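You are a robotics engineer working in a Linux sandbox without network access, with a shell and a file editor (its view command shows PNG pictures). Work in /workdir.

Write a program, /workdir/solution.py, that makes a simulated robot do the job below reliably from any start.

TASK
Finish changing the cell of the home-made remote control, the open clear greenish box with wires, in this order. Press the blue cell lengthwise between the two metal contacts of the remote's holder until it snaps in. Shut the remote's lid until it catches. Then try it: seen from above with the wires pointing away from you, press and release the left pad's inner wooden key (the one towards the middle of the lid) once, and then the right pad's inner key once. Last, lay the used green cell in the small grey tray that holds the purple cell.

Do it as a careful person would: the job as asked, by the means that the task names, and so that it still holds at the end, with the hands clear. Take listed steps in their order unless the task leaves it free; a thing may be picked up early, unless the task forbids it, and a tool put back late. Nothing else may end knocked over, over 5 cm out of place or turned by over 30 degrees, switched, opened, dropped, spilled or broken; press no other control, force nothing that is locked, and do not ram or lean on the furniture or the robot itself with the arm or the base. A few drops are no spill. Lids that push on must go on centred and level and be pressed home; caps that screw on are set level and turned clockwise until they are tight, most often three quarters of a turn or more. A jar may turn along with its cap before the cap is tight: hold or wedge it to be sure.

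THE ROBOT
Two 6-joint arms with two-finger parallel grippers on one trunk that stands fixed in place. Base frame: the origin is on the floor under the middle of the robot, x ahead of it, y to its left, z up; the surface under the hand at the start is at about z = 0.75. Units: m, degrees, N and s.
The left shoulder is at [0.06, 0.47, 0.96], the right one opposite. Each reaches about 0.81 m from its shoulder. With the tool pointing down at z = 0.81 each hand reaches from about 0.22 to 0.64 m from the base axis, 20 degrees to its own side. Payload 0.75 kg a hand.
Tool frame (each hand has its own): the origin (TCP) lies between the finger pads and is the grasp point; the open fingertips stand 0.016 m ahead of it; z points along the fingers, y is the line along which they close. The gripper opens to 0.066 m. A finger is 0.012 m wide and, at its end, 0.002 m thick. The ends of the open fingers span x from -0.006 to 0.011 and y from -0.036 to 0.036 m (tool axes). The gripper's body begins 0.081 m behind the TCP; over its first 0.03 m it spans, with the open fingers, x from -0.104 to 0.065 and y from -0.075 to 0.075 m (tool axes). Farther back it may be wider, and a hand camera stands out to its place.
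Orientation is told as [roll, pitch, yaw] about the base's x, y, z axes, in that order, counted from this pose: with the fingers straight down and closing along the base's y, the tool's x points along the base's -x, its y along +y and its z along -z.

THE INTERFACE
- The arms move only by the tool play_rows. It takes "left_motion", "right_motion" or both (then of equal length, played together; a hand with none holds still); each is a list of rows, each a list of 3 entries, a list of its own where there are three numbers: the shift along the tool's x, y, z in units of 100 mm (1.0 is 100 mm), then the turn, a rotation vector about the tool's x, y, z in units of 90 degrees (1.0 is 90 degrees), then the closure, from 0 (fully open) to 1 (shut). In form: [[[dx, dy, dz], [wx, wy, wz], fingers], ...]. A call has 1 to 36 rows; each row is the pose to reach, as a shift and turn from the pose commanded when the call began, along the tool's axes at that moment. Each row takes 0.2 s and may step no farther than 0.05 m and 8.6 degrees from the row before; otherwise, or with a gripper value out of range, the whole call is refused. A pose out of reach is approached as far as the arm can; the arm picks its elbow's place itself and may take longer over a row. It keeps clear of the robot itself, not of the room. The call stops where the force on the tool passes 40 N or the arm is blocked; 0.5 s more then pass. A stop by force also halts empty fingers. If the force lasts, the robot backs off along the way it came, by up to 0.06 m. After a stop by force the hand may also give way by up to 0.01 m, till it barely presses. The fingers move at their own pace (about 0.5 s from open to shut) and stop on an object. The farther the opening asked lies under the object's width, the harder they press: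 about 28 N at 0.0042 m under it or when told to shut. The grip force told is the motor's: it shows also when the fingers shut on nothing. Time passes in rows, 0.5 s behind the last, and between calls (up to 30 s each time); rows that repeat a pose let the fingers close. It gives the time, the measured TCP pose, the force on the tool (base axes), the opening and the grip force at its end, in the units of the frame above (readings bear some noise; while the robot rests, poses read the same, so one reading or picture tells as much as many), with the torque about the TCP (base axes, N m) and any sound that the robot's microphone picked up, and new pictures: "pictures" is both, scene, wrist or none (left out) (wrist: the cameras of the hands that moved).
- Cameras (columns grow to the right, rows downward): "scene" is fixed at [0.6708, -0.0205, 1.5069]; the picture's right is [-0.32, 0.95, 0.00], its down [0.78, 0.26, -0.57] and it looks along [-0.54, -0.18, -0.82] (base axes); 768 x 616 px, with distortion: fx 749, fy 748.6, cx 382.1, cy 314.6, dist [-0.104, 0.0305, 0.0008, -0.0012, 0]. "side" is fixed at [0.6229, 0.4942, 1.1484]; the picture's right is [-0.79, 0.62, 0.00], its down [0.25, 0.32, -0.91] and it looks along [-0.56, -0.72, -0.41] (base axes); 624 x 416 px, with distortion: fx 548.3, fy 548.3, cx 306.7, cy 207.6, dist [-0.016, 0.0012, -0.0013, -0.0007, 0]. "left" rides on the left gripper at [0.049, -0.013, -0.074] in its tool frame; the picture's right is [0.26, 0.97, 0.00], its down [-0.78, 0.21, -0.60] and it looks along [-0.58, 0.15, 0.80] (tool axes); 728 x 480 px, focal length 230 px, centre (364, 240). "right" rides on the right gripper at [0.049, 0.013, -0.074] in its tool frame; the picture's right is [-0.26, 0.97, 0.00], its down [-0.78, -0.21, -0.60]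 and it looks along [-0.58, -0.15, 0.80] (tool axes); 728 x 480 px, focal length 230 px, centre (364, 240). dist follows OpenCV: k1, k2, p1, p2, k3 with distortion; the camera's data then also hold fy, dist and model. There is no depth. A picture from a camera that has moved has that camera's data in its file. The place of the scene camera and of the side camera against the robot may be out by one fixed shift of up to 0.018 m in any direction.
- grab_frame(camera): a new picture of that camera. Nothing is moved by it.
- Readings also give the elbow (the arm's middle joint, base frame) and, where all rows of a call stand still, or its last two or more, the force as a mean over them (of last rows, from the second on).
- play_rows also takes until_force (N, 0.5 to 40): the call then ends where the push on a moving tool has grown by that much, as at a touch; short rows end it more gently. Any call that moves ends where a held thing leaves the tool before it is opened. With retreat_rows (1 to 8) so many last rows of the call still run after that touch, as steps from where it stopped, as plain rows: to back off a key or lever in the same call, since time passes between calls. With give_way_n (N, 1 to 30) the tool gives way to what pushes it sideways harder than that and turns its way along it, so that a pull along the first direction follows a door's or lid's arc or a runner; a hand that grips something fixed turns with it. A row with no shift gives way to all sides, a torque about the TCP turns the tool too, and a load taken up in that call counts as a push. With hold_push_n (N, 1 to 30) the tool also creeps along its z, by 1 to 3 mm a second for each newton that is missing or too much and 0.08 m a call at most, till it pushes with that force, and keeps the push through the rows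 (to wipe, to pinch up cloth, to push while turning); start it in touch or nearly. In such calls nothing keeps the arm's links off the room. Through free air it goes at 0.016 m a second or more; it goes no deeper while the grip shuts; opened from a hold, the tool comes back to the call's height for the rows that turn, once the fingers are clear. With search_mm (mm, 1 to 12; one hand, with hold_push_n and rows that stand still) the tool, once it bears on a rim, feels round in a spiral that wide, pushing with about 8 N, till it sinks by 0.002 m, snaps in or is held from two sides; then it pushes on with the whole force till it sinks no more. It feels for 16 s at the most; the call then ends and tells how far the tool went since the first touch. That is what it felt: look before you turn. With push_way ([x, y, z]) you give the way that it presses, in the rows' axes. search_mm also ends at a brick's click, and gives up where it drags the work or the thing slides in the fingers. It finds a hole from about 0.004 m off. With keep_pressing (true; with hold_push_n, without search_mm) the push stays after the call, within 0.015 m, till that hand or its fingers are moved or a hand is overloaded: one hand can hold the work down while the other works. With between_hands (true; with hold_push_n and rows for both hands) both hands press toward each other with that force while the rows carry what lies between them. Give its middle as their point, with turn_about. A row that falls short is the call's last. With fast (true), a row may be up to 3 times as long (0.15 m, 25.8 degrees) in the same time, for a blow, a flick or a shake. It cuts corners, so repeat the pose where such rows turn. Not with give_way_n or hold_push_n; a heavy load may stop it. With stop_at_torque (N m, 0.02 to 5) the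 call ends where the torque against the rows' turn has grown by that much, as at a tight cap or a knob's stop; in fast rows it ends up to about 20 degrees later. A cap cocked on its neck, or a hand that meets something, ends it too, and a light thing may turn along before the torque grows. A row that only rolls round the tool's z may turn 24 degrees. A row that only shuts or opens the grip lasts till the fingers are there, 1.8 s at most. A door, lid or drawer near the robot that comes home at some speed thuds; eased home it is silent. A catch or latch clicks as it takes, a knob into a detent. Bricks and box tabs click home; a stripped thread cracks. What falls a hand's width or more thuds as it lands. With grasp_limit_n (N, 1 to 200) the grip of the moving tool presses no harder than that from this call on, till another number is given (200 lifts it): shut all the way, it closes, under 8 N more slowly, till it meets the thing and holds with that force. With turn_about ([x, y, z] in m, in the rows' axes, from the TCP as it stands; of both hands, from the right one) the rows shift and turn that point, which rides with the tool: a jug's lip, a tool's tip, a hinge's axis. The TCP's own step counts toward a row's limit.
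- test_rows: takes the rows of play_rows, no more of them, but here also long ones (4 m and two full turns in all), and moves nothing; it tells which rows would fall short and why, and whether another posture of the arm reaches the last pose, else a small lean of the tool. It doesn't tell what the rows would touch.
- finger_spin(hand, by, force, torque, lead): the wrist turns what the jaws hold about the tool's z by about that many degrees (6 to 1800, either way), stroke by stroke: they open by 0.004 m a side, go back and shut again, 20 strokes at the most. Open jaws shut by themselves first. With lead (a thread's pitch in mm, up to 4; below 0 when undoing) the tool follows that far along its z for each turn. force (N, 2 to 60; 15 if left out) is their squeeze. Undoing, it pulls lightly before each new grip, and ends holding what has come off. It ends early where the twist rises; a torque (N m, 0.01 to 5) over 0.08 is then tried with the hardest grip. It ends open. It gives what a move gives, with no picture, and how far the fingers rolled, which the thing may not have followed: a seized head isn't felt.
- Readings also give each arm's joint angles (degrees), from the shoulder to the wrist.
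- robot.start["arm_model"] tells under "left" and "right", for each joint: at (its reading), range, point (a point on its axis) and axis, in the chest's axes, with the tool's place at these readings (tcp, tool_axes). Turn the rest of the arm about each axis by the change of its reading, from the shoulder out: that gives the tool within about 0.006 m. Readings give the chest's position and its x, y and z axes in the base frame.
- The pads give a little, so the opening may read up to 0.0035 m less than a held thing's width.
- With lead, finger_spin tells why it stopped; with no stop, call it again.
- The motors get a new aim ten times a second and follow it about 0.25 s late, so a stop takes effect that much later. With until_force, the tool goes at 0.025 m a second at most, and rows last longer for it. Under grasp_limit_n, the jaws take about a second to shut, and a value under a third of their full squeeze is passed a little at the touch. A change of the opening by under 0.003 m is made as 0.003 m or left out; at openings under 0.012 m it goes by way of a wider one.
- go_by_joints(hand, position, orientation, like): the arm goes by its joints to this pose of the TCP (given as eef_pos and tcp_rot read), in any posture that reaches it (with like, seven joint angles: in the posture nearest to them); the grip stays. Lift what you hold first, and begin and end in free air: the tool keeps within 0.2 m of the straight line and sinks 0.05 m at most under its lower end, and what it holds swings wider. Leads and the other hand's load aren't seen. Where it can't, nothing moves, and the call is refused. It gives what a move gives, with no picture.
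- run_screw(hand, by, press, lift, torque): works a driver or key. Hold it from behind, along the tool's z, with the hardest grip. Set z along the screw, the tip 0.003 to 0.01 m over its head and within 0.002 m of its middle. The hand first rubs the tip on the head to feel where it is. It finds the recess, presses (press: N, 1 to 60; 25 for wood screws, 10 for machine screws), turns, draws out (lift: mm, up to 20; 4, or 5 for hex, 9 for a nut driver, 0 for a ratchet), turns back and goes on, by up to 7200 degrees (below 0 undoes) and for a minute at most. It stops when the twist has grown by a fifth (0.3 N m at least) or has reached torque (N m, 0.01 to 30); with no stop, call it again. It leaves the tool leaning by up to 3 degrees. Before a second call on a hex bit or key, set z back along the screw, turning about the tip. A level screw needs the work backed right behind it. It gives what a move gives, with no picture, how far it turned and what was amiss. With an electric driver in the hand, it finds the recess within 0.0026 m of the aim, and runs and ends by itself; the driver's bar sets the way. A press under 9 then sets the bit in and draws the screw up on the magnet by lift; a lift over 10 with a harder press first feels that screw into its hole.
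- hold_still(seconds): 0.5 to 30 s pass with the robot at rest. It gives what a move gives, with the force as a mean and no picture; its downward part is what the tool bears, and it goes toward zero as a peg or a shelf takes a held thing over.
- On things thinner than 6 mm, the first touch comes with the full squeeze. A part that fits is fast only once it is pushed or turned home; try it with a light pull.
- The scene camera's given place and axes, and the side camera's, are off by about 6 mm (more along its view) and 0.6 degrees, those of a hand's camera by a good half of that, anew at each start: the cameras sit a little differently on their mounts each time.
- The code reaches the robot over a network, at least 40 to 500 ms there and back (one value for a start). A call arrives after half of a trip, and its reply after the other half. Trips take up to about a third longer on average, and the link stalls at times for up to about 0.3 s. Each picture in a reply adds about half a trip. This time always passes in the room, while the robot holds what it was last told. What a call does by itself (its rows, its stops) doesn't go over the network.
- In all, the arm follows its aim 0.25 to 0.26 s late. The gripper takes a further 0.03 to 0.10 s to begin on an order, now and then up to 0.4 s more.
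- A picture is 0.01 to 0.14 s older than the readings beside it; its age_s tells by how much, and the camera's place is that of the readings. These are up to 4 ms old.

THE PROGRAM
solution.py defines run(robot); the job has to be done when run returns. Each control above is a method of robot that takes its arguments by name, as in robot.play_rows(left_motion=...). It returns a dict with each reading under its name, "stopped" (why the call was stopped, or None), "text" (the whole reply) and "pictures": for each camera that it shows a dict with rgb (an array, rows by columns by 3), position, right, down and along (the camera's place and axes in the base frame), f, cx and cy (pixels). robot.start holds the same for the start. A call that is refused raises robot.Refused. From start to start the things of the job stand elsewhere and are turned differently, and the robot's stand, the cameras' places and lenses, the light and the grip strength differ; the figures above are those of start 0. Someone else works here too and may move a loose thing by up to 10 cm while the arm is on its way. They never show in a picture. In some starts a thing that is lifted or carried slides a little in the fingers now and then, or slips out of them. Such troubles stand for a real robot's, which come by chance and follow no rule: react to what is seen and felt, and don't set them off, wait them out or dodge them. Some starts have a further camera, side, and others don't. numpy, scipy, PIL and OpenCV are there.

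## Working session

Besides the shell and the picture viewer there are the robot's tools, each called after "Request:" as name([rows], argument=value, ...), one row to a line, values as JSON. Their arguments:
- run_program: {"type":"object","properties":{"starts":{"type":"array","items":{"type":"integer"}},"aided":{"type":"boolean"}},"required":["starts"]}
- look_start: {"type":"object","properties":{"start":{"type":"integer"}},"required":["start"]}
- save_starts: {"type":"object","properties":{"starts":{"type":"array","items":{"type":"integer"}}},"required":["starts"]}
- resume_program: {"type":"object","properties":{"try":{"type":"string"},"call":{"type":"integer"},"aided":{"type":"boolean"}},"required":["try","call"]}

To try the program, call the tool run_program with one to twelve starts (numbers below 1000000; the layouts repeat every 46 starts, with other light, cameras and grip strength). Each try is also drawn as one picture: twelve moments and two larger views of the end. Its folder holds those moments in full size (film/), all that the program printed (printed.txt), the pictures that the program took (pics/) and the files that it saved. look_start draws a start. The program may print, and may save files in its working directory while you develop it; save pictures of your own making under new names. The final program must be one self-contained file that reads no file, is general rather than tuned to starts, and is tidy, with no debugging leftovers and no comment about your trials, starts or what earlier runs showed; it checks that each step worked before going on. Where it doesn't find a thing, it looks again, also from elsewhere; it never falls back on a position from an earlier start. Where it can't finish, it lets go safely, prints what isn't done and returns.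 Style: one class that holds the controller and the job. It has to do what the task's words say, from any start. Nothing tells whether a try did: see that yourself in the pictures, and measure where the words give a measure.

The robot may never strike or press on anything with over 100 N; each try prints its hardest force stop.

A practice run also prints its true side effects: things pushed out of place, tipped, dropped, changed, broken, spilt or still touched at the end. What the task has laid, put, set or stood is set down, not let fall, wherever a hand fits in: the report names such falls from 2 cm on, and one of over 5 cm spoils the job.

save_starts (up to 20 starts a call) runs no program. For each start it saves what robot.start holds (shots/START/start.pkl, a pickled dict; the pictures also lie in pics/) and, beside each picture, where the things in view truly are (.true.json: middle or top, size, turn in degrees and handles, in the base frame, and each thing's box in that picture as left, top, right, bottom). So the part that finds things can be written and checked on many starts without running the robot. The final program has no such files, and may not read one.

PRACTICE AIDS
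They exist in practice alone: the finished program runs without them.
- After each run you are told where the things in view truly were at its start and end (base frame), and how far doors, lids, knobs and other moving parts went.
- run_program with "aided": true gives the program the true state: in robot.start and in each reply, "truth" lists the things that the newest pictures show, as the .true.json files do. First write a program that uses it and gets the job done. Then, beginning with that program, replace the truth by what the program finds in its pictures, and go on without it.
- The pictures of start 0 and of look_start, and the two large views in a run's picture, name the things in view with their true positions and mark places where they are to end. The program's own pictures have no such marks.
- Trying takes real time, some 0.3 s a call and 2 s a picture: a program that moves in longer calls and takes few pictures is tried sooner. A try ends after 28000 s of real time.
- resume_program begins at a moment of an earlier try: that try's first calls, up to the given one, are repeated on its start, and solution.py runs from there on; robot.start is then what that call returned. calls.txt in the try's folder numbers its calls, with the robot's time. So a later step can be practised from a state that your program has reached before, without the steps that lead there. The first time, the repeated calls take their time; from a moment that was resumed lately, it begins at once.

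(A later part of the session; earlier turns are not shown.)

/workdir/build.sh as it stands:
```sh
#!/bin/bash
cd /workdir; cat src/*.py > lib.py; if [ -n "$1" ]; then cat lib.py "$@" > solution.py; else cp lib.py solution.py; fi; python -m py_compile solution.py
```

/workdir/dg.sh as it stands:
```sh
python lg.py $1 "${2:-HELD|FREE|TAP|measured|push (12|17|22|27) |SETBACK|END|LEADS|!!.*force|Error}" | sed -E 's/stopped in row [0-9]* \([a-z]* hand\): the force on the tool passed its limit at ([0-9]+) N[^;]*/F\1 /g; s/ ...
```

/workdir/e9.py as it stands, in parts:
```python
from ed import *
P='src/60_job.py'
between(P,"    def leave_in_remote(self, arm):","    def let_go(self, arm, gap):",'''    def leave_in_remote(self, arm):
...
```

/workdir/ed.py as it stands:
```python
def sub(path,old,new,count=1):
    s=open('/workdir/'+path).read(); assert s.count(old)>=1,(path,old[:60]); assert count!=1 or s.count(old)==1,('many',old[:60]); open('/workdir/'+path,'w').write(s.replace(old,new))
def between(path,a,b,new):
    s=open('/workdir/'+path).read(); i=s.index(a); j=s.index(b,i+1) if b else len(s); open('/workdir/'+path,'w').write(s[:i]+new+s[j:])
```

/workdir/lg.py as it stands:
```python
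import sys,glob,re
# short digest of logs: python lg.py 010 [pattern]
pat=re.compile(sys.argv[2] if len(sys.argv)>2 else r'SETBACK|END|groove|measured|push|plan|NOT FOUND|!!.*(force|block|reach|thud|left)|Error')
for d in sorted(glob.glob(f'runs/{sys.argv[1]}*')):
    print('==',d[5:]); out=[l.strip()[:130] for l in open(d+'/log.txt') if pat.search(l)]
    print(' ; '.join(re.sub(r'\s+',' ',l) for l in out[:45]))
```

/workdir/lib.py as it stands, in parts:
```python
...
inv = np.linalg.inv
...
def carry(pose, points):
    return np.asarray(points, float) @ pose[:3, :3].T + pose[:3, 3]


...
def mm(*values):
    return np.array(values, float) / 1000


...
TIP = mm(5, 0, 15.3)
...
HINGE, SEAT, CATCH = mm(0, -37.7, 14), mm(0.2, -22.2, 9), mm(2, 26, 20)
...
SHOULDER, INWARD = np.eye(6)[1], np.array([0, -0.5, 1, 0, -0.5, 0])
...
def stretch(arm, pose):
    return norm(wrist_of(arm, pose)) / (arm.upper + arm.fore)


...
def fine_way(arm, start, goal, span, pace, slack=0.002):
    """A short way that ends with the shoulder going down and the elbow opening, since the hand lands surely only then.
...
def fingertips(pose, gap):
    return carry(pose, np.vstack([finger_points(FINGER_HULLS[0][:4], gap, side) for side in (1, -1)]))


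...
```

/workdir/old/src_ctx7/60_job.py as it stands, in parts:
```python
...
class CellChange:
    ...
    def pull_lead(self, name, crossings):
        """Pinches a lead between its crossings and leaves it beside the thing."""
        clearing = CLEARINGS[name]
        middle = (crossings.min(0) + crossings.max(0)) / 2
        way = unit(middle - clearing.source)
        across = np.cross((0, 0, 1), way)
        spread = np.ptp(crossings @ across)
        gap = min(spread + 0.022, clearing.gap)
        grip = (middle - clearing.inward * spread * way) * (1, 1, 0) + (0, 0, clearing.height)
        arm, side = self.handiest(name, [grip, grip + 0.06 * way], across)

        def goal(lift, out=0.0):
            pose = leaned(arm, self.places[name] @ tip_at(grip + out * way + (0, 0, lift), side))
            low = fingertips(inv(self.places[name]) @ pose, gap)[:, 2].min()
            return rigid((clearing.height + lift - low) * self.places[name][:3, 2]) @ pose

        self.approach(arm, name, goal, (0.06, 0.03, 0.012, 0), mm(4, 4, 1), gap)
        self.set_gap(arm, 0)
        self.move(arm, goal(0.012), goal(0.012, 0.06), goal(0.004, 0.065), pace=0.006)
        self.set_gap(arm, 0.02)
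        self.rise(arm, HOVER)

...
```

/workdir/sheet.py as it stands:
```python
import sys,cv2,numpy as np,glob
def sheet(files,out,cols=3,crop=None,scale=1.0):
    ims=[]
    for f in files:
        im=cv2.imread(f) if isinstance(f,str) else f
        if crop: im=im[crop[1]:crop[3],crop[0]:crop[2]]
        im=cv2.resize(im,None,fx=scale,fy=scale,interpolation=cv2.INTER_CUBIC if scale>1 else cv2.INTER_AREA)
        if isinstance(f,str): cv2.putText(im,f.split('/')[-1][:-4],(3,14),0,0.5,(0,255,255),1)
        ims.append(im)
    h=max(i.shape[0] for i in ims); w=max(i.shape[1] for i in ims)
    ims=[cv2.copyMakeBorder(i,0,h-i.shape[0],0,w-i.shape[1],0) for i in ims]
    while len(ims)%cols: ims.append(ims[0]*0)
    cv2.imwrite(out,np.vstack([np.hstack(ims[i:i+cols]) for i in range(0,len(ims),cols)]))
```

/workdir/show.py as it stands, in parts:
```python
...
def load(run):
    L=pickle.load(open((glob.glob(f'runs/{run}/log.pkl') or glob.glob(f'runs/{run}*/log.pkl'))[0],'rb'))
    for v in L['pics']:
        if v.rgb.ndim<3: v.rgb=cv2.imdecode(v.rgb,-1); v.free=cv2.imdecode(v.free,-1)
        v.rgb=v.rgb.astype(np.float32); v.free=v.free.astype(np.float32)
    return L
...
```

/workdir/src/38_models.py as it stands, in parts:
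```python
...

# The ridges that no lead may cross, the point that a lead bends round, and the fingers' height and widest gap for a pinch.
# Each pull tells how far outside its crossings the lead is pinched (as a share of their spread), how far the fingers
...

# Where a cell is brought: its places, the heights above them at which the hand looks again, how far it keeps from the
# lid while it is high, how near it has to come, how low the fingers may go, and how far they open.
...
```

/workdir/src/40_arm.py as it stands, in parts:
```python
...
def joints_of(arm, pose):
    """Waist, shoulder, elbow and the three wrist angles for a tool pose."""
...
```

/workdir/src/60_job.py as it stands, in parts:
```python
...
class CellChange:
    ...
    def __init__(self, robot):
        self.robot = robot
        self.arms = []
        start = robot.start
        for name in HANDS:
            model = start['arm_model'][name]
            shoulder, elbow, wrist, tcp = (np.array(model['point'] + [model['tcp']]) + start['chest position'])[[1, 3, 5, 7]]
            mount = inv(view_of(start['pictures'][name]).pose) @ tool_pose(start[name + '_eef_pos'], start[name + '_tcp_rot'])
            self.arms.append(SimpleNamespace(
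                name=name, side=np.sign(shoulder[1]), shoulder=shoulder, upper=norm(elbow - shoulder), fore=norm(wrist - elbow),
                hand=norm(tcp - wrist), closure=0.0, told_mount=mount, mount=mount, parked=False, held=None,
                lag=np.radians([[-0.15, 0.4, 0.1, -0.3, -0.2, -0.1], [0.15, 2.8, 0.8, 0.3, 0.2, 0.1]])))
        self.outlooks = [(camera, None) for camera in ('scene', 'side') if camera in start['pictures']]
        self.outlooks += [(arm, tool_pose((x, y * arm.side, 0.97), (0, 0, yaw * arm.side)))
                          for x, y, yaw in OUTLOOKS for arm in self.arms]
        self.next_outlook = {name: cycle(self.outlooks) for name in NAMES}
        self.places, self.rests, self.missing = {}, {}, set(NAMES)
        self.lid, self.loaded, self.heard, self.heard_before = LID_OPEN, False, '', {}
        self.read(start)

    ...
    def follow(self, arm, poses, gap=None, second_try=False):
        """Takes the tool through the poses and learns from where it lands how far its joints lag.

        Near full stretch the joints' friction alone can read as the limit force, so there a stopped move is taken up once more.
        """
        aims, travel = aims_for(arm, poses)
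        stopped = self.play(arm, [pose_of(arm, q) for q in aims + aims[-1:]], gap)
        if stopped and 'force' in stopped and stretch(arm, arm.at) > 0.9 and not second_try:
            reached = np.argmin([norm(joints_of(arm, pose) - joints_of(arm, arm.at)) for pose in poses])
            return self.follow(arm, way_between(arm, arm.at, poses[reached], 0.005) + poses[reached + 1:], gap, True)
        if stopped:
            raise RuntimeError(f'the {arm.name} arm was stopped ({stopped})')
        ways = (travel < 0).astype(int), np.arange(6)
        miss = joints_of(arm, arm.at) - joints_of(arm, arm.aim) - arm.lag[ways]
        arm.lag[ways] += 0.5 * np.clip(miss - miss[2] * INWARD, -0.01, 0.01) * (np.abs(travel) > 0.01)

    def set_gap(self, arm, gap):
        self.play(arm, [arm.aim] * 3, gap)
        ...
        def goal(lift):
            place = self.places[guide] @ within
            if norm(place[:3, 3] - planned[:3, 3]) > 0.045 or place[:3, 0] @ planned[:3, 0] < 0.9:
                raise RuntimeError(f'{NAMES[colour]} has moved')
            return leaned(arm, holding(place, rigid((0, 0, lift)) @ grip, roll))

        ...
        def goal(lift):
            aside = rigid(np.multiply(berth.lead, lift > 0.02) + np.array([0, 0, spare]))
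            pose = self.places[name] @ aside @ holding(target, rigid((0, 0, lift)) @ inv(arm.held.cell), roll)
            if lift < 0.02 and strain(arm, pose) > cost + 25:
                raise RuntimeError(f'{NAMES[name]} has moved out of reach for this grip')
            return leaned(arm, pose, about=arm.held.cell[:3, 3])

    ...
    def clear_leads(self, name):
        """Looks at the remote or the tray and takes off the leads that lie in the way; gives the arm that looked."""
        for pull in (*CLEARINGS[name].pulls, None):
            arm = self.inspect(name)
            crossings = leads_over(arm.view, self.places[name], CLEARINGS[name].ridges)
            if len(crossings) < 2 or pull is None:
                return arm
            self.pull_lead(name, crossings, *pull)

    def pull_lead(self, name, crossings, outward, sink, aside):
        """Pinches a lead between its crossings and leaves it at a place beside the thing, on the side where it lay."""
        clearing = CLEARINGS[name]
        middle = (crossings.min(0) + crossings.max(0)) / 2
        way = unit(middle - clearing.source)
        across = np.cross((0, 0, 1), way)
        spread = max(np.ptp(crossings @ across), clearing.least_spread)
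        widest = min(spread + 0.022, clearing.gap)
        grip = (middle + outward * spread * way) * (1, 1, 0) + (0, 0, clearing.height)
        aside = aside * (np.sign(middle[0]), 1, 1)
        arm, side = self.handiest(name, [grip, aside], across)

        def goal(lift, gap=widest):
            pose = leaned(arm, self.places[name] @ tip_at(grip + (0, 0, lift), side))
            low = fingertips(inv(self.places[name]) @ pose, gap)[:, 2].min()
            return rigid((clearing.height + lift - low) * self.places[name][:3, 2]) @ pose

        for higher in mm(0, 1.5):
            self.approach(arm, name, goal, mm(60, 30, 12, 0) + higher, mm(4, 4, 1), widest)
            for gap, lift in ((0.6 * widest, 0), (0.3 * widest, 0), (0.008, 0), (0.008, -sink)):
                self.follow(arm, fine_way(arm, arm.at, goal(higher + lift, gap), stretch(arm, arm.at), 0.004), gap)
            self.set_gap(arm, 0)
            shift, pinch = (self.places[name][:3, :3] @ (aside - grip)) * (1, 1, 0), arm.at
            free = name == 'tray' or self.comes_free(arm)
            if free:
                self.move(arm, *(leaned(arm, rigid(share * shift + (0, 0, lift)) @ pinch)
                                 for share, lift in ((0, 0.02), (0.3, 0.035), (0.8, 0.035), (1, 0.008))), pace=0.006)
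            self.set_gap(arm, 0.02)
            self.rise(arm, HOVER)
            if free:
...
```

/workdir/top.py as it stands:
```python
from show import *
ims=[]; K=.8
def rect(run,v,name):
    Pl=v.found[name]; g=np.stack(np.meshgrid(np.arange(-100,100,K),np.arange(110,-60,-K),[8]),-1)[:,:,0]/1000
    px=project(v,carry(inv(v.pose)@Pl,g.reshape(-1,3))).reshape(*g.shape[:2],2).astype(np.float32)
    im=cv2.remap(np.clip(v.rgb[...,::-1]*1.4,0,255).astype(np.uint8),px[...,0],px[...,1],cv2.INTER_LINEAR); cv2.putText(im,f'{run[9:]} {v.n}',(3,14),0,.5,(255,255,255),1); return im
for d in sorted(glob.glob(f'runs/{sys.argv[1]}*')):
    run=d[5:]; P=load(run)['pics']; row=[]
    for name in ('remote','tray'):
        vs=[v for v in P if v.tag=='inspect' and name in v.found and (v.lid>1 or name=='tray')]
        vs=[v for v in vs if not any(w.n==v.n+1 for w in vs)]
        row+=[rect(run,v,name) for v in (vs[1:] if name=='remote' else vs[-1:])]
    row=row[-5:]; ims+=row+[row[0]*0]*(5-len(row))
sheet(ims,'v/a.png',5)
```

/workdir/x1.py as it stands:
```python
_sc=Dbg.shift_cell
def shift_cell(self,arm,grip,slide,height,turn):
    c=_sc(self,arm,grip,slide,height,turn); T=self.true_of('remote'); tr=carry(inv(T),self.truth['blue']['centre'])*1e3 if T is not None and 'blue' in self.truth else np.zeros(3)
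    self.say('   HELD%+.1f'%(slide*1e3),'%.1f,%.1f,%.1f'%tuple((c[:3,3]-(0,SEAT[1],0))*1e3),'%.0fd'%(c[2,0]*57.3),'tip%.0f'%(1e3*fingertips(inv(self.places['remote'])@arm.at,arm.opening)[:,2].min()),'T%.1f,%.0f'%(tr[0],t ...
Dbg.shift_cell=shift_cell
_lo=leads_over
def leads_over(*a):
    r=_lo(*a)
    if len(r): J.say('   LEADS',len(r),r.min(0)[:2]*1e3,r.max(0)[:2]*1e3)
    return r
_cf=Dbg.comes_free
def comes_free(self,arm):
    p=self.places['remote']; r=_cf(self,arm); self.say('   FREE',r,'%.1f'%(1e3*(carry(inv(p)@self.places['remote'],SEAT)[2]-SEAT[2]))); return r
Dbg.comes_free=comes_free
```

```bash
cd /workdir; ./dg.sh 054 'FREE|TAP|SETBACK|LEADS|!!.*force|Error|^raise_lid|^ *insert' 900 | sed -E 's/ t=[0-9/]+//g'; python top.py 054
```

```text
== 054_start101
LEADS 21 [-48.7 -34. ] [-48.7 -16.4] ; FREE True 0.2 ; LEADS 16 [-48.7 -34. ] [-48.7 30. ] ; FREE True 0.0 ; insert right ; FREE True 0.3 ; LEADS 5 [-21.7 32. ] [-19.7 32. ] ; FREE True 0.2 ; LEADS 11 [-23.2 32. ] [-18.1 32. ] ; FREE True 0.4 ; raise_lid left ; SETBACK 359.2 ('the remote is not where it was') ; TAP [4, 0] L19 F17 gap24 ; TAP [3, 0] L27 F22 gap21 ; LEADS 9 [-19.9 11.3] [-5.8 11.3] ; SETBACK 501.4 ('the green cell has moved')
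== 054_start114
LEADS 41 [36.2 2.8] [47.3 32. ] ; FREE True 1.1 ; LEADS 23 [33.7 -9.8] [47.3 32. ] ; FREE True 1.0 ; LEADS 24 [ 32.6 -13.8] [47.3 32. ] ; FREE True 3.7 ; insert right ; FREE True 1.5 ; raise_lid right ; TAP [2, 0] L26 F17 gap24 ; TAP [2, 0] L24 F11 gap24 ; LEADS 2 [ 26.5 -11.3] [ 27. -11.3] ; SETBACK 413.0 ('the hand did not settle at the tray') ; SETBACK 445.4 ('the green cell has moved')
== 054_start123
LEADS 3 [-48.7 20.4] [-48.7 21.4] ; FREE True -0.4 ; LEADS 11 [-48.7 -12.8] [-48.7 -3.3] ; FREE True 3.4 ; !! 103.2 F40 ; the ; SETBACK 117.7 ('the remote is not where it was') ; SETBACK 131.0 ('the remote is not where it was') ; LEADS 27 [-48.7 -24.9] [-48.7 30. ] ; FREE True -0.4 ; LEADS 27 [-48.7 -24.4] [-46. 32.] ; FREE True -1.3 ; LEADS 33 [-48.7 9.8] [-37.4 32. ] ; FREE False -0.0 ; FREE True 0.4 ; insert right ; FREE True -0.7 ; raise_lid right ; TAP [2, 0] L22 F18 gap24 ; TAP [2, 0] L20 F20 gap24 ; SETBACK 533.3 ('the green cell is not where it was')
== 054_start16
insert left ; FREE True 0.1 ; raise_lid left ; TAP [2, 0] L33 F22 gap29 ; TAP [2, 0] L28 F23 gap26
== 054_start160
LEADS 44 [35.2 2.8] [47.3 32. ] ; FREE True 0.2 ; LEADS 39 [36.2 2.8] [47.3 32. ] ; FREE True -0.1 ; LEADS 18 [ 31.1 -29.5] [47.3 32. ] ; FREE True -0.1 ; LEADS 15 [ 31.1 -29. ] [47.3 32. ] ; insert right ; FREE True -0.1 ; LEADS 15 [ 30.6 -24.4] [47.3 32. ] ; FREE True 0.1 ; LEADS 12 [ 30.6 -24.4] [47.3 32. ] ; FREE True 3.3 ; LEADS 13 [ 30.6 -18.4] [47.3 32. ] ; FREE True 1.8 ; SETBACK 326.6 ('the remote is not where it was') ; raise_lid right ; TAP [2, 0] L29 F17 gap24 ; TAP [2, 0] L24 F11 gap24
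== 054_start68
LEADS 34 [35.7 2.8] [47.3 32. ] ; FREE True 0.2 ; LEADS 42 [35.2 2.8] [47.3 32. ] ; FREE True -0.4 ; LEADS 25 [ 30.1 -26.9] [47.3 32. ] ; FREE True 3.2 ; insert right ; FREE True 2.1 ; raise_lid right ; TAP [4, 0] L23 F15 gap24 ; TAP [2, 0] L24 F22 gap24 ; LEADS 7 [ 20.4 -11.3] [ 23.5 -11.3] ; SETBACK 347.6 ('the hand did not settle at the tray') ; LEADS 4 [ 24. -11.3] [ 25.5 -11.3] ; SETBACK 433.5 ('the hand did not settle at the tray')
```

View /workdir/v/a.png

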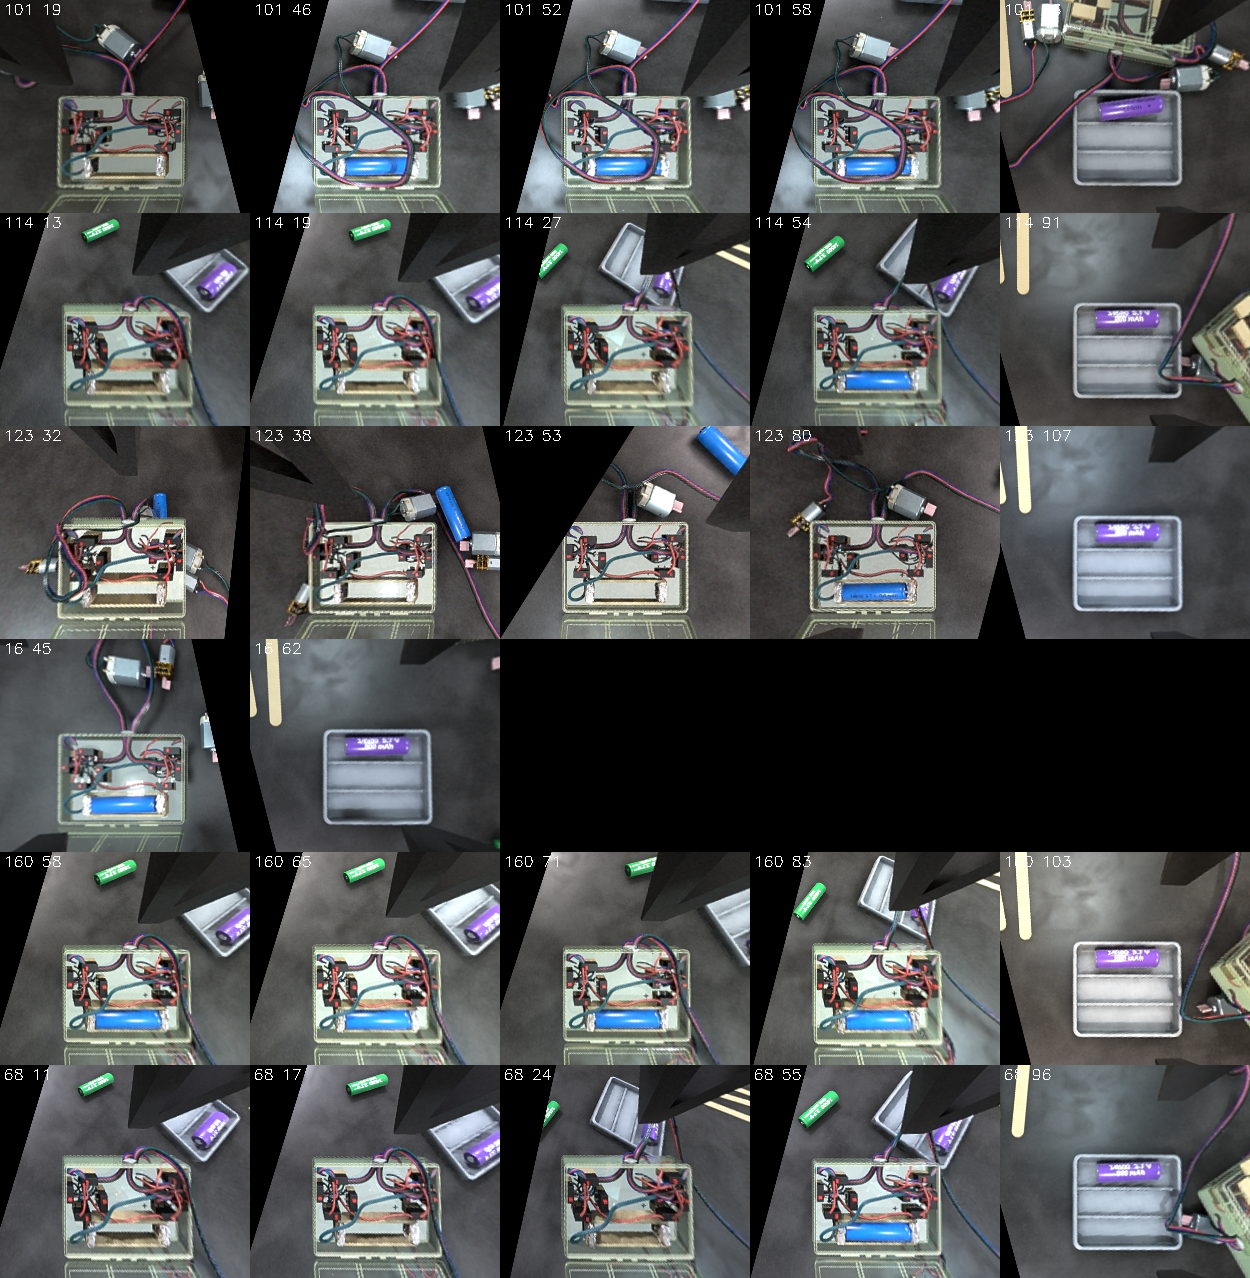

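```bash
cd /workdir && python - <<'E'
from show import *
for run in ['053_start22','053_start68','053_start114','054_start114','054_start68','054_start160']:
    L=load(run); C=L['calls']; P=L['pics']; print(run)
    prev=None
    for i,c in enumerate(C):
        if c['tag']!='pull_lead': prev=None; continue
        a=min(c['arms'],key=lambda n:c['arms'][n][2]); op=c['arms'][a][2]
        if op<.004 and prev is not None and prev>.004:
            v=[v for v in P if v.t<=c['t'] and 'remote' in v.found][-1]; R=inv(v.found['remote']); o=[]
            for k in (i-4,i-3,i-2,i-1,i):
                at,_,g=C[k]['arms'][a]; f=fingertips(R@at,g)*1e3
                f=f[np.argsort(f[:,0]*.8+f[:,1]*.6)]
                o.append('%.0f:%s'%(g*1e3,'/'.join('%.1f'%z for z in (f[:2,2].min(),f[2:,2].min()))))
            w=[v for v in P if v.t>c['t'] and 'remote' in v.found][0]
            h=R@at
            print('  ',a[0],*o,'tip',carry(h,TIP)*1e3,'axis',h[:2,2]*57,'rise %.1f'%(1e3*(carry(R@w.found['remote'],SEAT)[2]-SEAT[2])))
        prev=op
E
grep -n "def fingertips" -A8 src/*.py
```

```text
053_start22
   r 52:14.6/14.9 37:12.4/12.7 23:12.9/13.1 8:13.0/13.3 1:12.7/13.0 tip [34.1 10.9 13.9] axis [11.1 -2.4] rise -1.3
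053_start68
   r 53:14.8/15.0 38:13.9/14.2 23:13.1/13.4 8:14.0/14.3 0:14.2/14.5 tip [33.4  9.8 15.3] axis [11.  -2.8] rise -1.3
   r 62:14.2/14.5 44:12.5/12.8 26:13.5/13.8 8:13.9/14.2 0:14.5/14.8 tip [24.3 -2.7 15.5] axis [11.  -3.1] rise -1.4
   l 62:30.7/13.3 44:24.4/12.1 26:22.2/14.9 8:18.9/16.0 0:16.9/15.9 tip [23.9 -1.5 17.5] axis [ -6.1 -17.2] rise 0.5
   r 62:16.3/15.0 44:13.2/13.4 26:14.4/14.6 8:14.9/13.6 0:14.3/14.6 tip [24.2 -4.1 15.2] axis [ 9.1 -3.3] rise -1.4
   r 62:14.9/13.9 44:15.2/14.2 26:15.8/14.9 7:16.0/15.0 0:14.8/13.9 tip [19.2 -9.3 14.6] axis [ 7.8 -2.9] rise -0.6
   l 62:29.7/14.6 44:23.6/12.9 26:20.1/13.0 8:17.4/13.8 1:16.8/14.5 tip [18.  -9.4 15.8] axis [ -6.2 -13.1] rise 8.2
   l 62:14.8/14.0 44:14.5/14.3 26:15.3/15.2 8:15.3/15.3 0:15.6/15.6 tip [17.3 -9.3 15.6] axis [0.1 0.1] rise 1.1
053_start114
   r 52:14.9/15.1 37:13.8/14.1 23:13.9/14.2 8:13.9/14.1 0:14.2/14.4 tip [34.6 10.8 15.1] axis [10.2 -2.1] rise -1.1
   r 62:15.9/14.5 44:15.5/14.1 26:16.0/14.7 7:16.6/15.3 0:17.1/15.7 tip [20.8 -6.6 16.7] axis [10.7 -3.6] rise -0.4
   l 62:35.0/14.5 44:24.6/11.6 26:21.8/12.1 8:16.2/13.1 0:16.7/13.7 tip [21.3 -5.8 15.5] axis [ -8.  -18.7] rise 5.1
   l 62:28.9/15.6 44:26.4/16.5 26:22.9/16.7 9:19.6/16.7 1:18.9/17.4 tip [20.4 -7.4 18.4] axis [-7.3 -9.2] rise 4.4
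054_start114
   l 31:17.3/9.2 16:19.8/15.0 8:12.0/9.2 8:12.7/10.1 0:12.0/11.1 tip [58.  29.1 12.5] axis [ -3.4 -16.4] rise 1.1
   r 37:15.3/15.6 19:15.3/15.6 8:14.6/14.9 8:14.5/14.7 0:15.7/16.0 tip [31.3  4.9 16.6] axis [ 9.6 -2.2] rise 1.0
   l 38:24.7/14.4 19:21.2/15.7 7:14.6/12.0 7:15.2/12.5 1:15.5/14.3 tip [29.6  2.9 15.8] axis [ -6.6 -15.3] rise 3.7
054_start68
   l 31:22.7/13.6 16:18.6/13.6 8:17.3/14.4 8:12.4/9.6 0:11.2/10.2 tip [55.  28.1 11.6] axis [ -4.2 -16.2] rise 0.2
   r 31:13.9/14.2 16:13.7/14.0 8:14.4/14.7 8:13.9/14.1 0:14.1/14.3 tip [34.5 12.1 15.1] axis [11.1 -2.5] rise -0.4
   l 37:25.0/14.6 19:20.3/14.6 8:17.9/15.0 8:17.6/14.7 1:15.3/14.2 tip [25.  -4.2 15.8] axis [ -7.3 -16.5] rise 3.2
054_start160
   l 31:24.1/14.7 16:19.3/14.1 8:16.7/13.7 8:13.3/10.4 0:10.7/9.7 tip [56.2 28.  11.1] axis [ -4.2 -16.8] rise 0.2
   r 31:14.2/14.5 16:13.8/14.1 8:14.1/14.3 8:14.0/14.2 0:14.5/14.7 tip [35.9 13.1 15.5] axis [11.4 -2. ] rise -0.1
   r 38:15.6/14.2 19:16.2/14.9 7:15.9/14.6 7:15.6/14.3 0:16.0/14.8 tip [24.5 -4.7 15.7] axis [10.4 -3.1] rise -0.1
   l 37:19.8/14.7 19:18.0/15.3 8:16.9/15.6 8:8.2/7.0 0:6.7/6.3 tip [70.7 18.4  7.1] axis [-2.3 -8.4] rise 0.1
   r 38:15.1/15.3 19:15.9/16.1 7:17.2/16.4 8:14.4/14.6 0:15.0/15.2 tip [25.1 -3.  15.5] axis [ 6.1 -1.4] rise 3.3
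   l 37:22.0/13.5 19:19.7/15.0 8:18.1/15.7 8:18.0/15.7 1:16.8/15.8 tip [27.9  0.6 16.9] axis [ -6.1 -11.9] rise 1.8
src/50_plan.py:56:def fingertips(pose, gap):
src/50_plan.py-57-    return carry(pose, np.vstack([finger_points(FINGER_HULLS[0][:4], gap, side) for side in (1, -1)]))
src/50_plan.py-58-
src/50_plan.py-59-
src/50_plan.py-60-def lowest_tip(pose, gap):
src/50_plan.py-61-    """The lowest corner of the fingertips, or the middle of several that are about as low."""
src/50_plan.py-62-    corners = fingertips(pose, gap)
src/50_plan.py-63-    weights = np.exp((corners[:, 2].min() - corners[:, 2]) / 0.001)
src/50_plan.py-64-    return weights @ corners / weights.sum()
```

```bash
cd /workdir && python - <<'E'
from ed import *
J='src/60_job.py'
sub(J,"for pull in (*CLEARINGS[name].pulls, None):","for aside in (*CLEARINGS[name].asides, None):")
sub(J,"if len(crossings) < 2 or pull is None:","if len(crossings) < 2 or aside is None:")
sub(J,"self.pull_lead(name, crossings, *pull)","self.pull_lead(name, crossings, aside)")
sub(J,"def pull_lead(self, name, crossings, outward, sink, aside):","def pull_lead(self, name, crossings, aside):")
sub(J,"(middle + outward * spread * way)","(middle - clearing.inward * spread * way)")
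sub(J,'''            for gap, lift in ((0.6 * widest, 0), (0.3 * widest, 0), (0.008, 0), (0.008, -sink)):
                self.follow(arm, fine_way(arm, arm.at, goal(higher + lift, gap), stretch(arm, arm.at), 0.004), gap)
''','''            for gap in np.linspace(widest, 0.008, 4)[1:]:
                self.follow(arm, fine_way(arm, arm.at, goal(higher, gap), stretch(arm, arm.at), 0.004), gap)
''')
between('src/38_models.py','# The ridges that no lead','# Where a cell is brought','''# The ridges that no lead may cross; the point that a lead bends round; how far inside its crossings it is pinched, as a
# share of their spread; the fingers' height and widest gap for that; and the places to leave it, one for each try.
CLEARINGS = {
    'remote': SimpleNamespace(
        ridges=[mm((x, y, 14), (to_x, to_y, 14)) for x, y, to_x, to_y in (
            (-48.7, -34, -48.7, 30), (-46, 32, -8, 32), (10, 32, 45, 32), (47.3, 30, 47.3, -34))],
        source=mm(0, -15, 14), inward=0.3, least_spread=0.015, height=0.0142, gap=0.062,
        asides=mm((60, 95, 14), (75, 80, 14), (45, 110, 14))),
    'tray': SimpleNamespace(
        ridges=[mm((-21, y, 8), (21, y, 8)) for y in (-11.3, 11.3)],
        source=mm(0, 0, 8), inward=0, least_spread=0, height=0.01, gap=0.025,
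        asides=mm((80, 0, 8), (90, -20, 8), (90, 20, 8)))}

''')
E
./build.sh dbg.py x1.py; grep -B12 -A3 SETBACK runs/054_start123/log.txt | cut -c1-170 | tail -22; grep -B7 "green cell has moved" runs/054_start1{01,14}/log.txt | cut -c24-200
```

```text
   22 left remote [-0.0, 0.43] 1.3s NOT FOUND
SETBACK 131.0 RuntimeError('the remote is not where it was')
recover t=131/182
inspect remote t=131/182
 survey remote t=131/182
--
   100 scene tray [0.76, 0.62] 3.1s at[389.3 105.1 758.1] vs true[-0.7  5.1  8.1]
   101 left tray [0.83, 0.73] 0.3s d[ 0.2  1.3 -5.7] tip[-15.5  -2.9 104.8]
inspect green t=514/574
 survey green t=514/574
     move left 519.8 15 err [-0.2 -1.5  3.9] str 0.566 lean 0
   102 scene green [0.98] 0.1s at[296.2  62.5 757.3] vs true[-5.8 11.5  0.3]
   103 left green [0.89] 0.0s d[ 5.6 -6.8  0.2] tip[29.6  5.6 95.8]
pick green t=525/580
   plan left total 0.0 here 0.0 side 1.0 off 0 pitch 0 roll 0
   104 left green [0.98] 0.0s d[ 1.5  0.4 -0.5] tip[-3.3  2.6 95.6]
   105 left green [0.93] 0.0s d[-0.6 -1.5 -0.9] tip[ 3.3 -0.2 46.8]
   106 left green [0.0, 0.55] 0.0s NOT FOUND
SETBACK 533.3 RuntimeError('the green cell is not where it was')
recover t=533/586
     move left 536.7 7 err [ 0.   1.5 -4.5] str 0.825 lean 1
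inspect tray t=537/587
xt-pick green t=488/529
xt-   plan left total 0.0 here 0.0 side 1.0 off 0 pitch 0 roll 0
xt-     move right 492.6 10 err [ 0.  -0.2  7.5] str 0.566 lean 0
xt-     move left 499.0 23 err [ -1.6   4.2 -23.7] str 0.937 lean 4
xt-   94 left green [0.96] 0.0s d[-4.  -5.6  4.7] tip[ 8.6  7.5 66.3]
xt-     move left 501.4 4 err [ -2.5   5.2 -22.5] str 0.955 lean 1
xt-   95 left green [0.0, 0.85] 0.1s d[-38.6  88.8  -2.5] tip[-92.3   8.1   8.8]
xt:SETBACK 501.4 RuntimeError('the green cell has moved')

xt-     move left 428.2 14 err [ 0.1 -1.2  3.7] str 0.566 lean 0
xt-   87 scene green [0.89] 0.0s at[308.3  68.5 754.9] vs true[  5.3 -14.5  -2.1]
xt-   88 left green [0.08, 1.0] 0.0s d[-10.4  22.1   2.6] tip[ 8.3 10.2 98. ]
xt-pick green t=433/469
xt-   plan left total 0.0 here 0.0 side 1.0 off 0 pitch 0 roll 0
xt-   89 left green [1.0] 0.0s d[ 1.1 -3.8 -1.7] tip[-2.5 -1.  96.8]
xt-   90 left green [0.0, 1.0] 0.1s d[-24.8  54.7  -2.5] tip[54.9 27.6 47.8]
xt:SETBACK 445.4 RuntimeError('the green cell has moved')
```

```bash
cd /workdir && python - <<'E'
from show import *
L=pickle.load(open('runs/054_start101/log.pkl','rb'))
arm=L['arms'][0]
for c in L['calls']:
    if 492<c['t']<504:
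        at,aim,_=c['arms']['left']; print(c['t'],at[:3,3]*1e3,aim[:3,3]*1e3,np.degrees(joints_of(arm,at)),np.degrees(joints_of(arm,aim)),c['r']['left_joint angles'],c['r']['left_force'],[k for k in c['r'] if not k.startswith(('left_','right_','chest'))][3:])
E
grep -h "move.*err" runs/04[58]*/log.txt runs/05[34]*/log.txt | awk -F'[][]' '{split($2,a," "); n=sqrt(a[1]^2+a[2]^2+a[3]^2); if(n>12) print}' | cut -c1-100 | head -20; sed -n 1,49p src/40_arm.py
```

```text
492.6 [ 298.8  420.5 1006.9] [ 298.   421.  1011.1] [ -11.7 -100.4  110.8   -0.1   78.4  -11.8] [ -11.5 -101.6  111.    -0.2   78.2  -11.7] [11.7, -21.6, 0.0, 122.0, 0.1, 78.5, 11.8] [7.0, -1.9, 0.0] ["right joints allow a turn about the tool's z of"]
499.0 [267.1 -58.7 841.4] [267.3 -63.  849.6] [-68.4 -28.3  40.6  -0.5  76.1  70.8] [-68.5 -28.8  40.   -0.6  76.1  70.9] [68.5, 50.5, 0.0, 51.7, 0.5, 76.2, -70.8] [-10.0, 25.3, -0.3] ["left joints allow a turn about the tool's z of"]
501.4 [261.2 -65.3 797.1] [262.3 -70.  806.7] [-69.6 -21.1  35.3   0.7  77.1  68.7] [-69.8 -21.2  33.5   0.9  78.1  68.4] [69.7, 57.6, 0.0, 46.6, -0.8, 77.1, -68.7] [-9.4, 27.8, 2.0] ["left joints allow a turn about the tool's z of"]
     move right 80.0 15 err [ 3.3 22.6  5. ] str 0.825 lean 4
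     move left 425.9 28 err [ -2.1   3.  -15.4] str 0.948 lean 24
     move left 455.5 3 err [ 2.  -6.  13.7] str 0.928 lean 36
     move left 523.7 3 err [ 4.3 -3.7 10.9] str 0.951 lean 36
     move left 302.9 2 err [ -1.    1.  -12.1] str 0.964 lean 26
     move left 304.8 4 err [ -1.9   1.7 -13.5] str 0.955 lean 26
     move left 468.8 21 err [ -3.5   1.9 -12.2] str 0.730 lean 4
     move left 477.1 8 err [ -4.    3.9 -22.5] str 0.857 lean 0
     move left 499.0 23 err [ -1.6   4.2 -23.7] str 0.937 lean 4
     move left 501.4 4 err [ -2.5   5.2 -22.5] str 0.955 lean 1
# ---------------------------------------------------------------- arms

HANDS = ('left', 'right')
DOWN = np.diag([-1.0, 1.0, -1.0])
WRIST_TO_TOOL = np.array([[0, 0, 1.0], [0, 1, 0], [-1, 0, 0]])
FULL_STRETCH, MOST_STRETCH, PRESS_STRETCH, EASY_STRETCH = 0.983, 0.971, 0.961, 0.948
STRETCH_STEP, MOST_ROLL = 0.0022, 2.95
STIFFNESS = np.array([250.0, 246.0, 700.0, 115.0, 115.0, 115.0])
SHOULDER, INWARD = np.eye(6)[1], np.array([0, -0.5, 1, 0, -0.5, 0])


def tool_pose(position, angles):
    pose = rigid(position)
    pose[:3, :3] = Rotation.from_euler('xyz', angles, degrees=True).as_matrix() @ DOWN
    return pose


def wrist_of(arm, pose):
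    return pose[:3, 3] - arm.hand * pose[:3, 2] - arm.shoulder


def stretch(arm, pose):
    return norm(wrist_of(arm, pose)) / (arm.upper + arm.fore)


def joints_of(arm, pose):
    """Waist, shoulder, elbow and the three wrist angles for a tool pose."""
    x, y, z = wrist_of(arm, pose)
    bend = np.arccos(np.clip((x * x + y * y + z * z - arm.upper ** 2 - arm.fore ** 2) / (2 * arm.upper * arm.fore), -1, 1))
    waist = np.arctan2(y, x)
    pitch = np.arctan2(-z, np.hypot(x, y)) - np.arctan2(arm.fore * np.sin(bend), arm.upper + arm.fore * np.cos(bend))
    w = (rigid(turn=(0, 0, waist)) @ rigid(turn=(0, pitch + bend, 0)))[:3, :3].T @ pose[:3, :3] @ WRIST_TO_TOOL.T
    return np.array([waist, pitch, bend, np.arctan2(w[1, 0], -w[2, 0]), np.arccos(w[0, 0]), np.arctan2(w[0, 1], w[0, 2])])


def pose_of(arm, q):
    pose = rigid(arm.shoulder, (0, 0, q[0])) @ rigid(turn=(0, q[1], 0)) @ rigid((arm.upper, 0, 0), (0, q[2], 0))
    pose = pose @ rigid((arm.fore, 0, 0), (q[3], 0, 0)) @ rigid(turn=(0, q[4], 0)) @ rigid((arm.hand, 0, 0), (q[5], 0, 0))
    pose[:3, :3] = pose[:3, :3] @ WRIST_TO_TOOL
    return pose


def give_of(arm, q, force):
    """How far the joints must be commanded past q for the fingertips to push with this force."""
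    tip = carry(pose_of(arm, q), TIP)
    jacobian = np.array([carry(pose_of(arm, q + 1e-5 * step), TIP) - tip for step in np.eye(6)]) / 1e-5
    return jacobian @ force / STIFFNESS
```

```bash
cd /workdir && python - <<'E'
from show import *
A=[];N=[]
for d in sorted(glob.glob('runs/04[58]_*')+glob.glob('runs/05[34]_*')+glob.glob('runs/02[35]_*')):
    try: L=pickle.load(open(d+'/log.pkl','rb'))
    except: continue
    for a in L['arms']: A.append(np.degrees(a.lag)); N.append(d[5:]+a.name[0])
A=np.array(A); np.set_printoptions(precision=2)
for p in (0,5,25,50,75,95,100): print(p,np.percentile(A,p,axis=0).ravel())
print([(N[i],round(A[i,0,1],1)) for i in np.argsort(A[:,0,1])[:10]])
# true lag of the shoulder over time, from calls without contact
for r in ('048_start46','048_start47','048_start50','048_start53','053_start49'):
    L=pickle.load(open(f'runs/{r}/log.pkl','rb'))
    for a in L['arms']:
        o=[];last=None
        for c in L['calls']:
            at,aim,_=c['arms'][a.name]
            if aim is None: continue
            q=joints_of(a,at); 
            if last is not None and q[1]-last[1]>.02: m=q-joints_of(a,aim); o.append(np.degrees(m[1]-m[2]*INWARD[1]))
            last=q
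        print(r,a.name,len(o),np.percentile(o,[5,25,50,75,95]))
E
```

```text
0 [-0.47 -1.4   0.1  -0.48 -0.54 -0.58 -0.18  0.95  0.8  -0.31 -0.26 -0.19]
5 [-0.3   0.07  0.1  -0.3  -0.41 -0.49 -0.03  1.84  0.8   0.01 -0.03 -0.07]
25 [-0.22  0.18  0.1  -0.23 -0.31 -0.35  0.09  2.2   0.8   0.1   0.07  0.09]
50 [-0.17  0.27  0.1  -0.16 -0.26 -0.24  0.15  2.35  0.8   0.16  0.15  0.19]
75 [-0.1   0.35  0.1  -0.09 -0.18 -0.15  0.23  2.54  0.8   0.24  0.22  0.27]
95 [-0.01  0.53  0.1   0.   -0.02  0.05  0.37  2.69  0.8   0.36  0.37  0.4 ]
100 [0.32 0.97 0.1  0.37 0.08 0.6  0.48 2.92 0.8  0.8  0.62 0.79]
[('054_start101l', np.float64(-1.4)), ('045_start31r', np.float64(-0.1)), ('045_start31l', np.float64(-0.0)), ('053_start77l', np.float64(-0.0)), ('023_start1l', np.float64(0.1)), ('048_start54l', np.float64(0.1)), ('054_start123r', np.float64(0.1)), ('053_start22l', np.float64(0.1)), ('025_start23l', np.float64(0.1)), ('048_start50r', np.float64(0.1))]
048_start46 left 6 [0.53 0.54 0.62 0.67 0.68]
048_start46 right 28 [-0.69  0.48  0.63  0.7   0.81]
048_start47 left 38 [0.15 0.62 0.71 0.8  0.88]
048_start47 right 1 [0.73 0.73 0.73 0.73 0.73]
048_start50 left 7 [0.39 0.43 0.57 0.62 0.64]
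048_start50 right 27 [-0.62  0.26  0.47  0.54  0.68]
048_start53 left 36 [0.   0.57 0.69 0.74 0.83]
048_start53 right 15 [0.21 0.32 0.49 0.66 0.75]
053_start49 left 37 [0.15 0.57 0.76 0.79 0.83]
053_start49 right 1 [0.61 0.61 0.61 0.61 0.61]
```

```bash
cd /workdir && python - <<'E'
from ed import *
J='src/60_job.py'
sub(J,'''parked=False, held=None,
                lag=np.radians([[-0.15, 0.4, 0.1, -0.3, -0.2, -0.1], [0.15, 2.8, 0.8, 0.3, 0.2, 0.1]])))''','''parked=False, held=None, lag=LAG.copy()))''')
sub(J,'''(np.abs(travel) > 0.01)
''','''(np.abs(travel) > 0.01)
        arm.lag = np.clip(arm.lag, LAG - 0.01, LAG + 0.01)
''')
sub('src/40_arm.py','''SHOULDER, INWARD =''','''# How far friction keeps each joint behind its command, as the joint's angle grows and as it falls.
LAG = np.radians([[-0.15, 0.4, 0.1, -0.2, -0.25, -0.2], [0.15, 2.5, 0.8, 0.2, 0.15, 0.2]])
SHOULDER, INWARD =''')
E
./build.sh dbg.py x1.py
```

```text
(no output)
```

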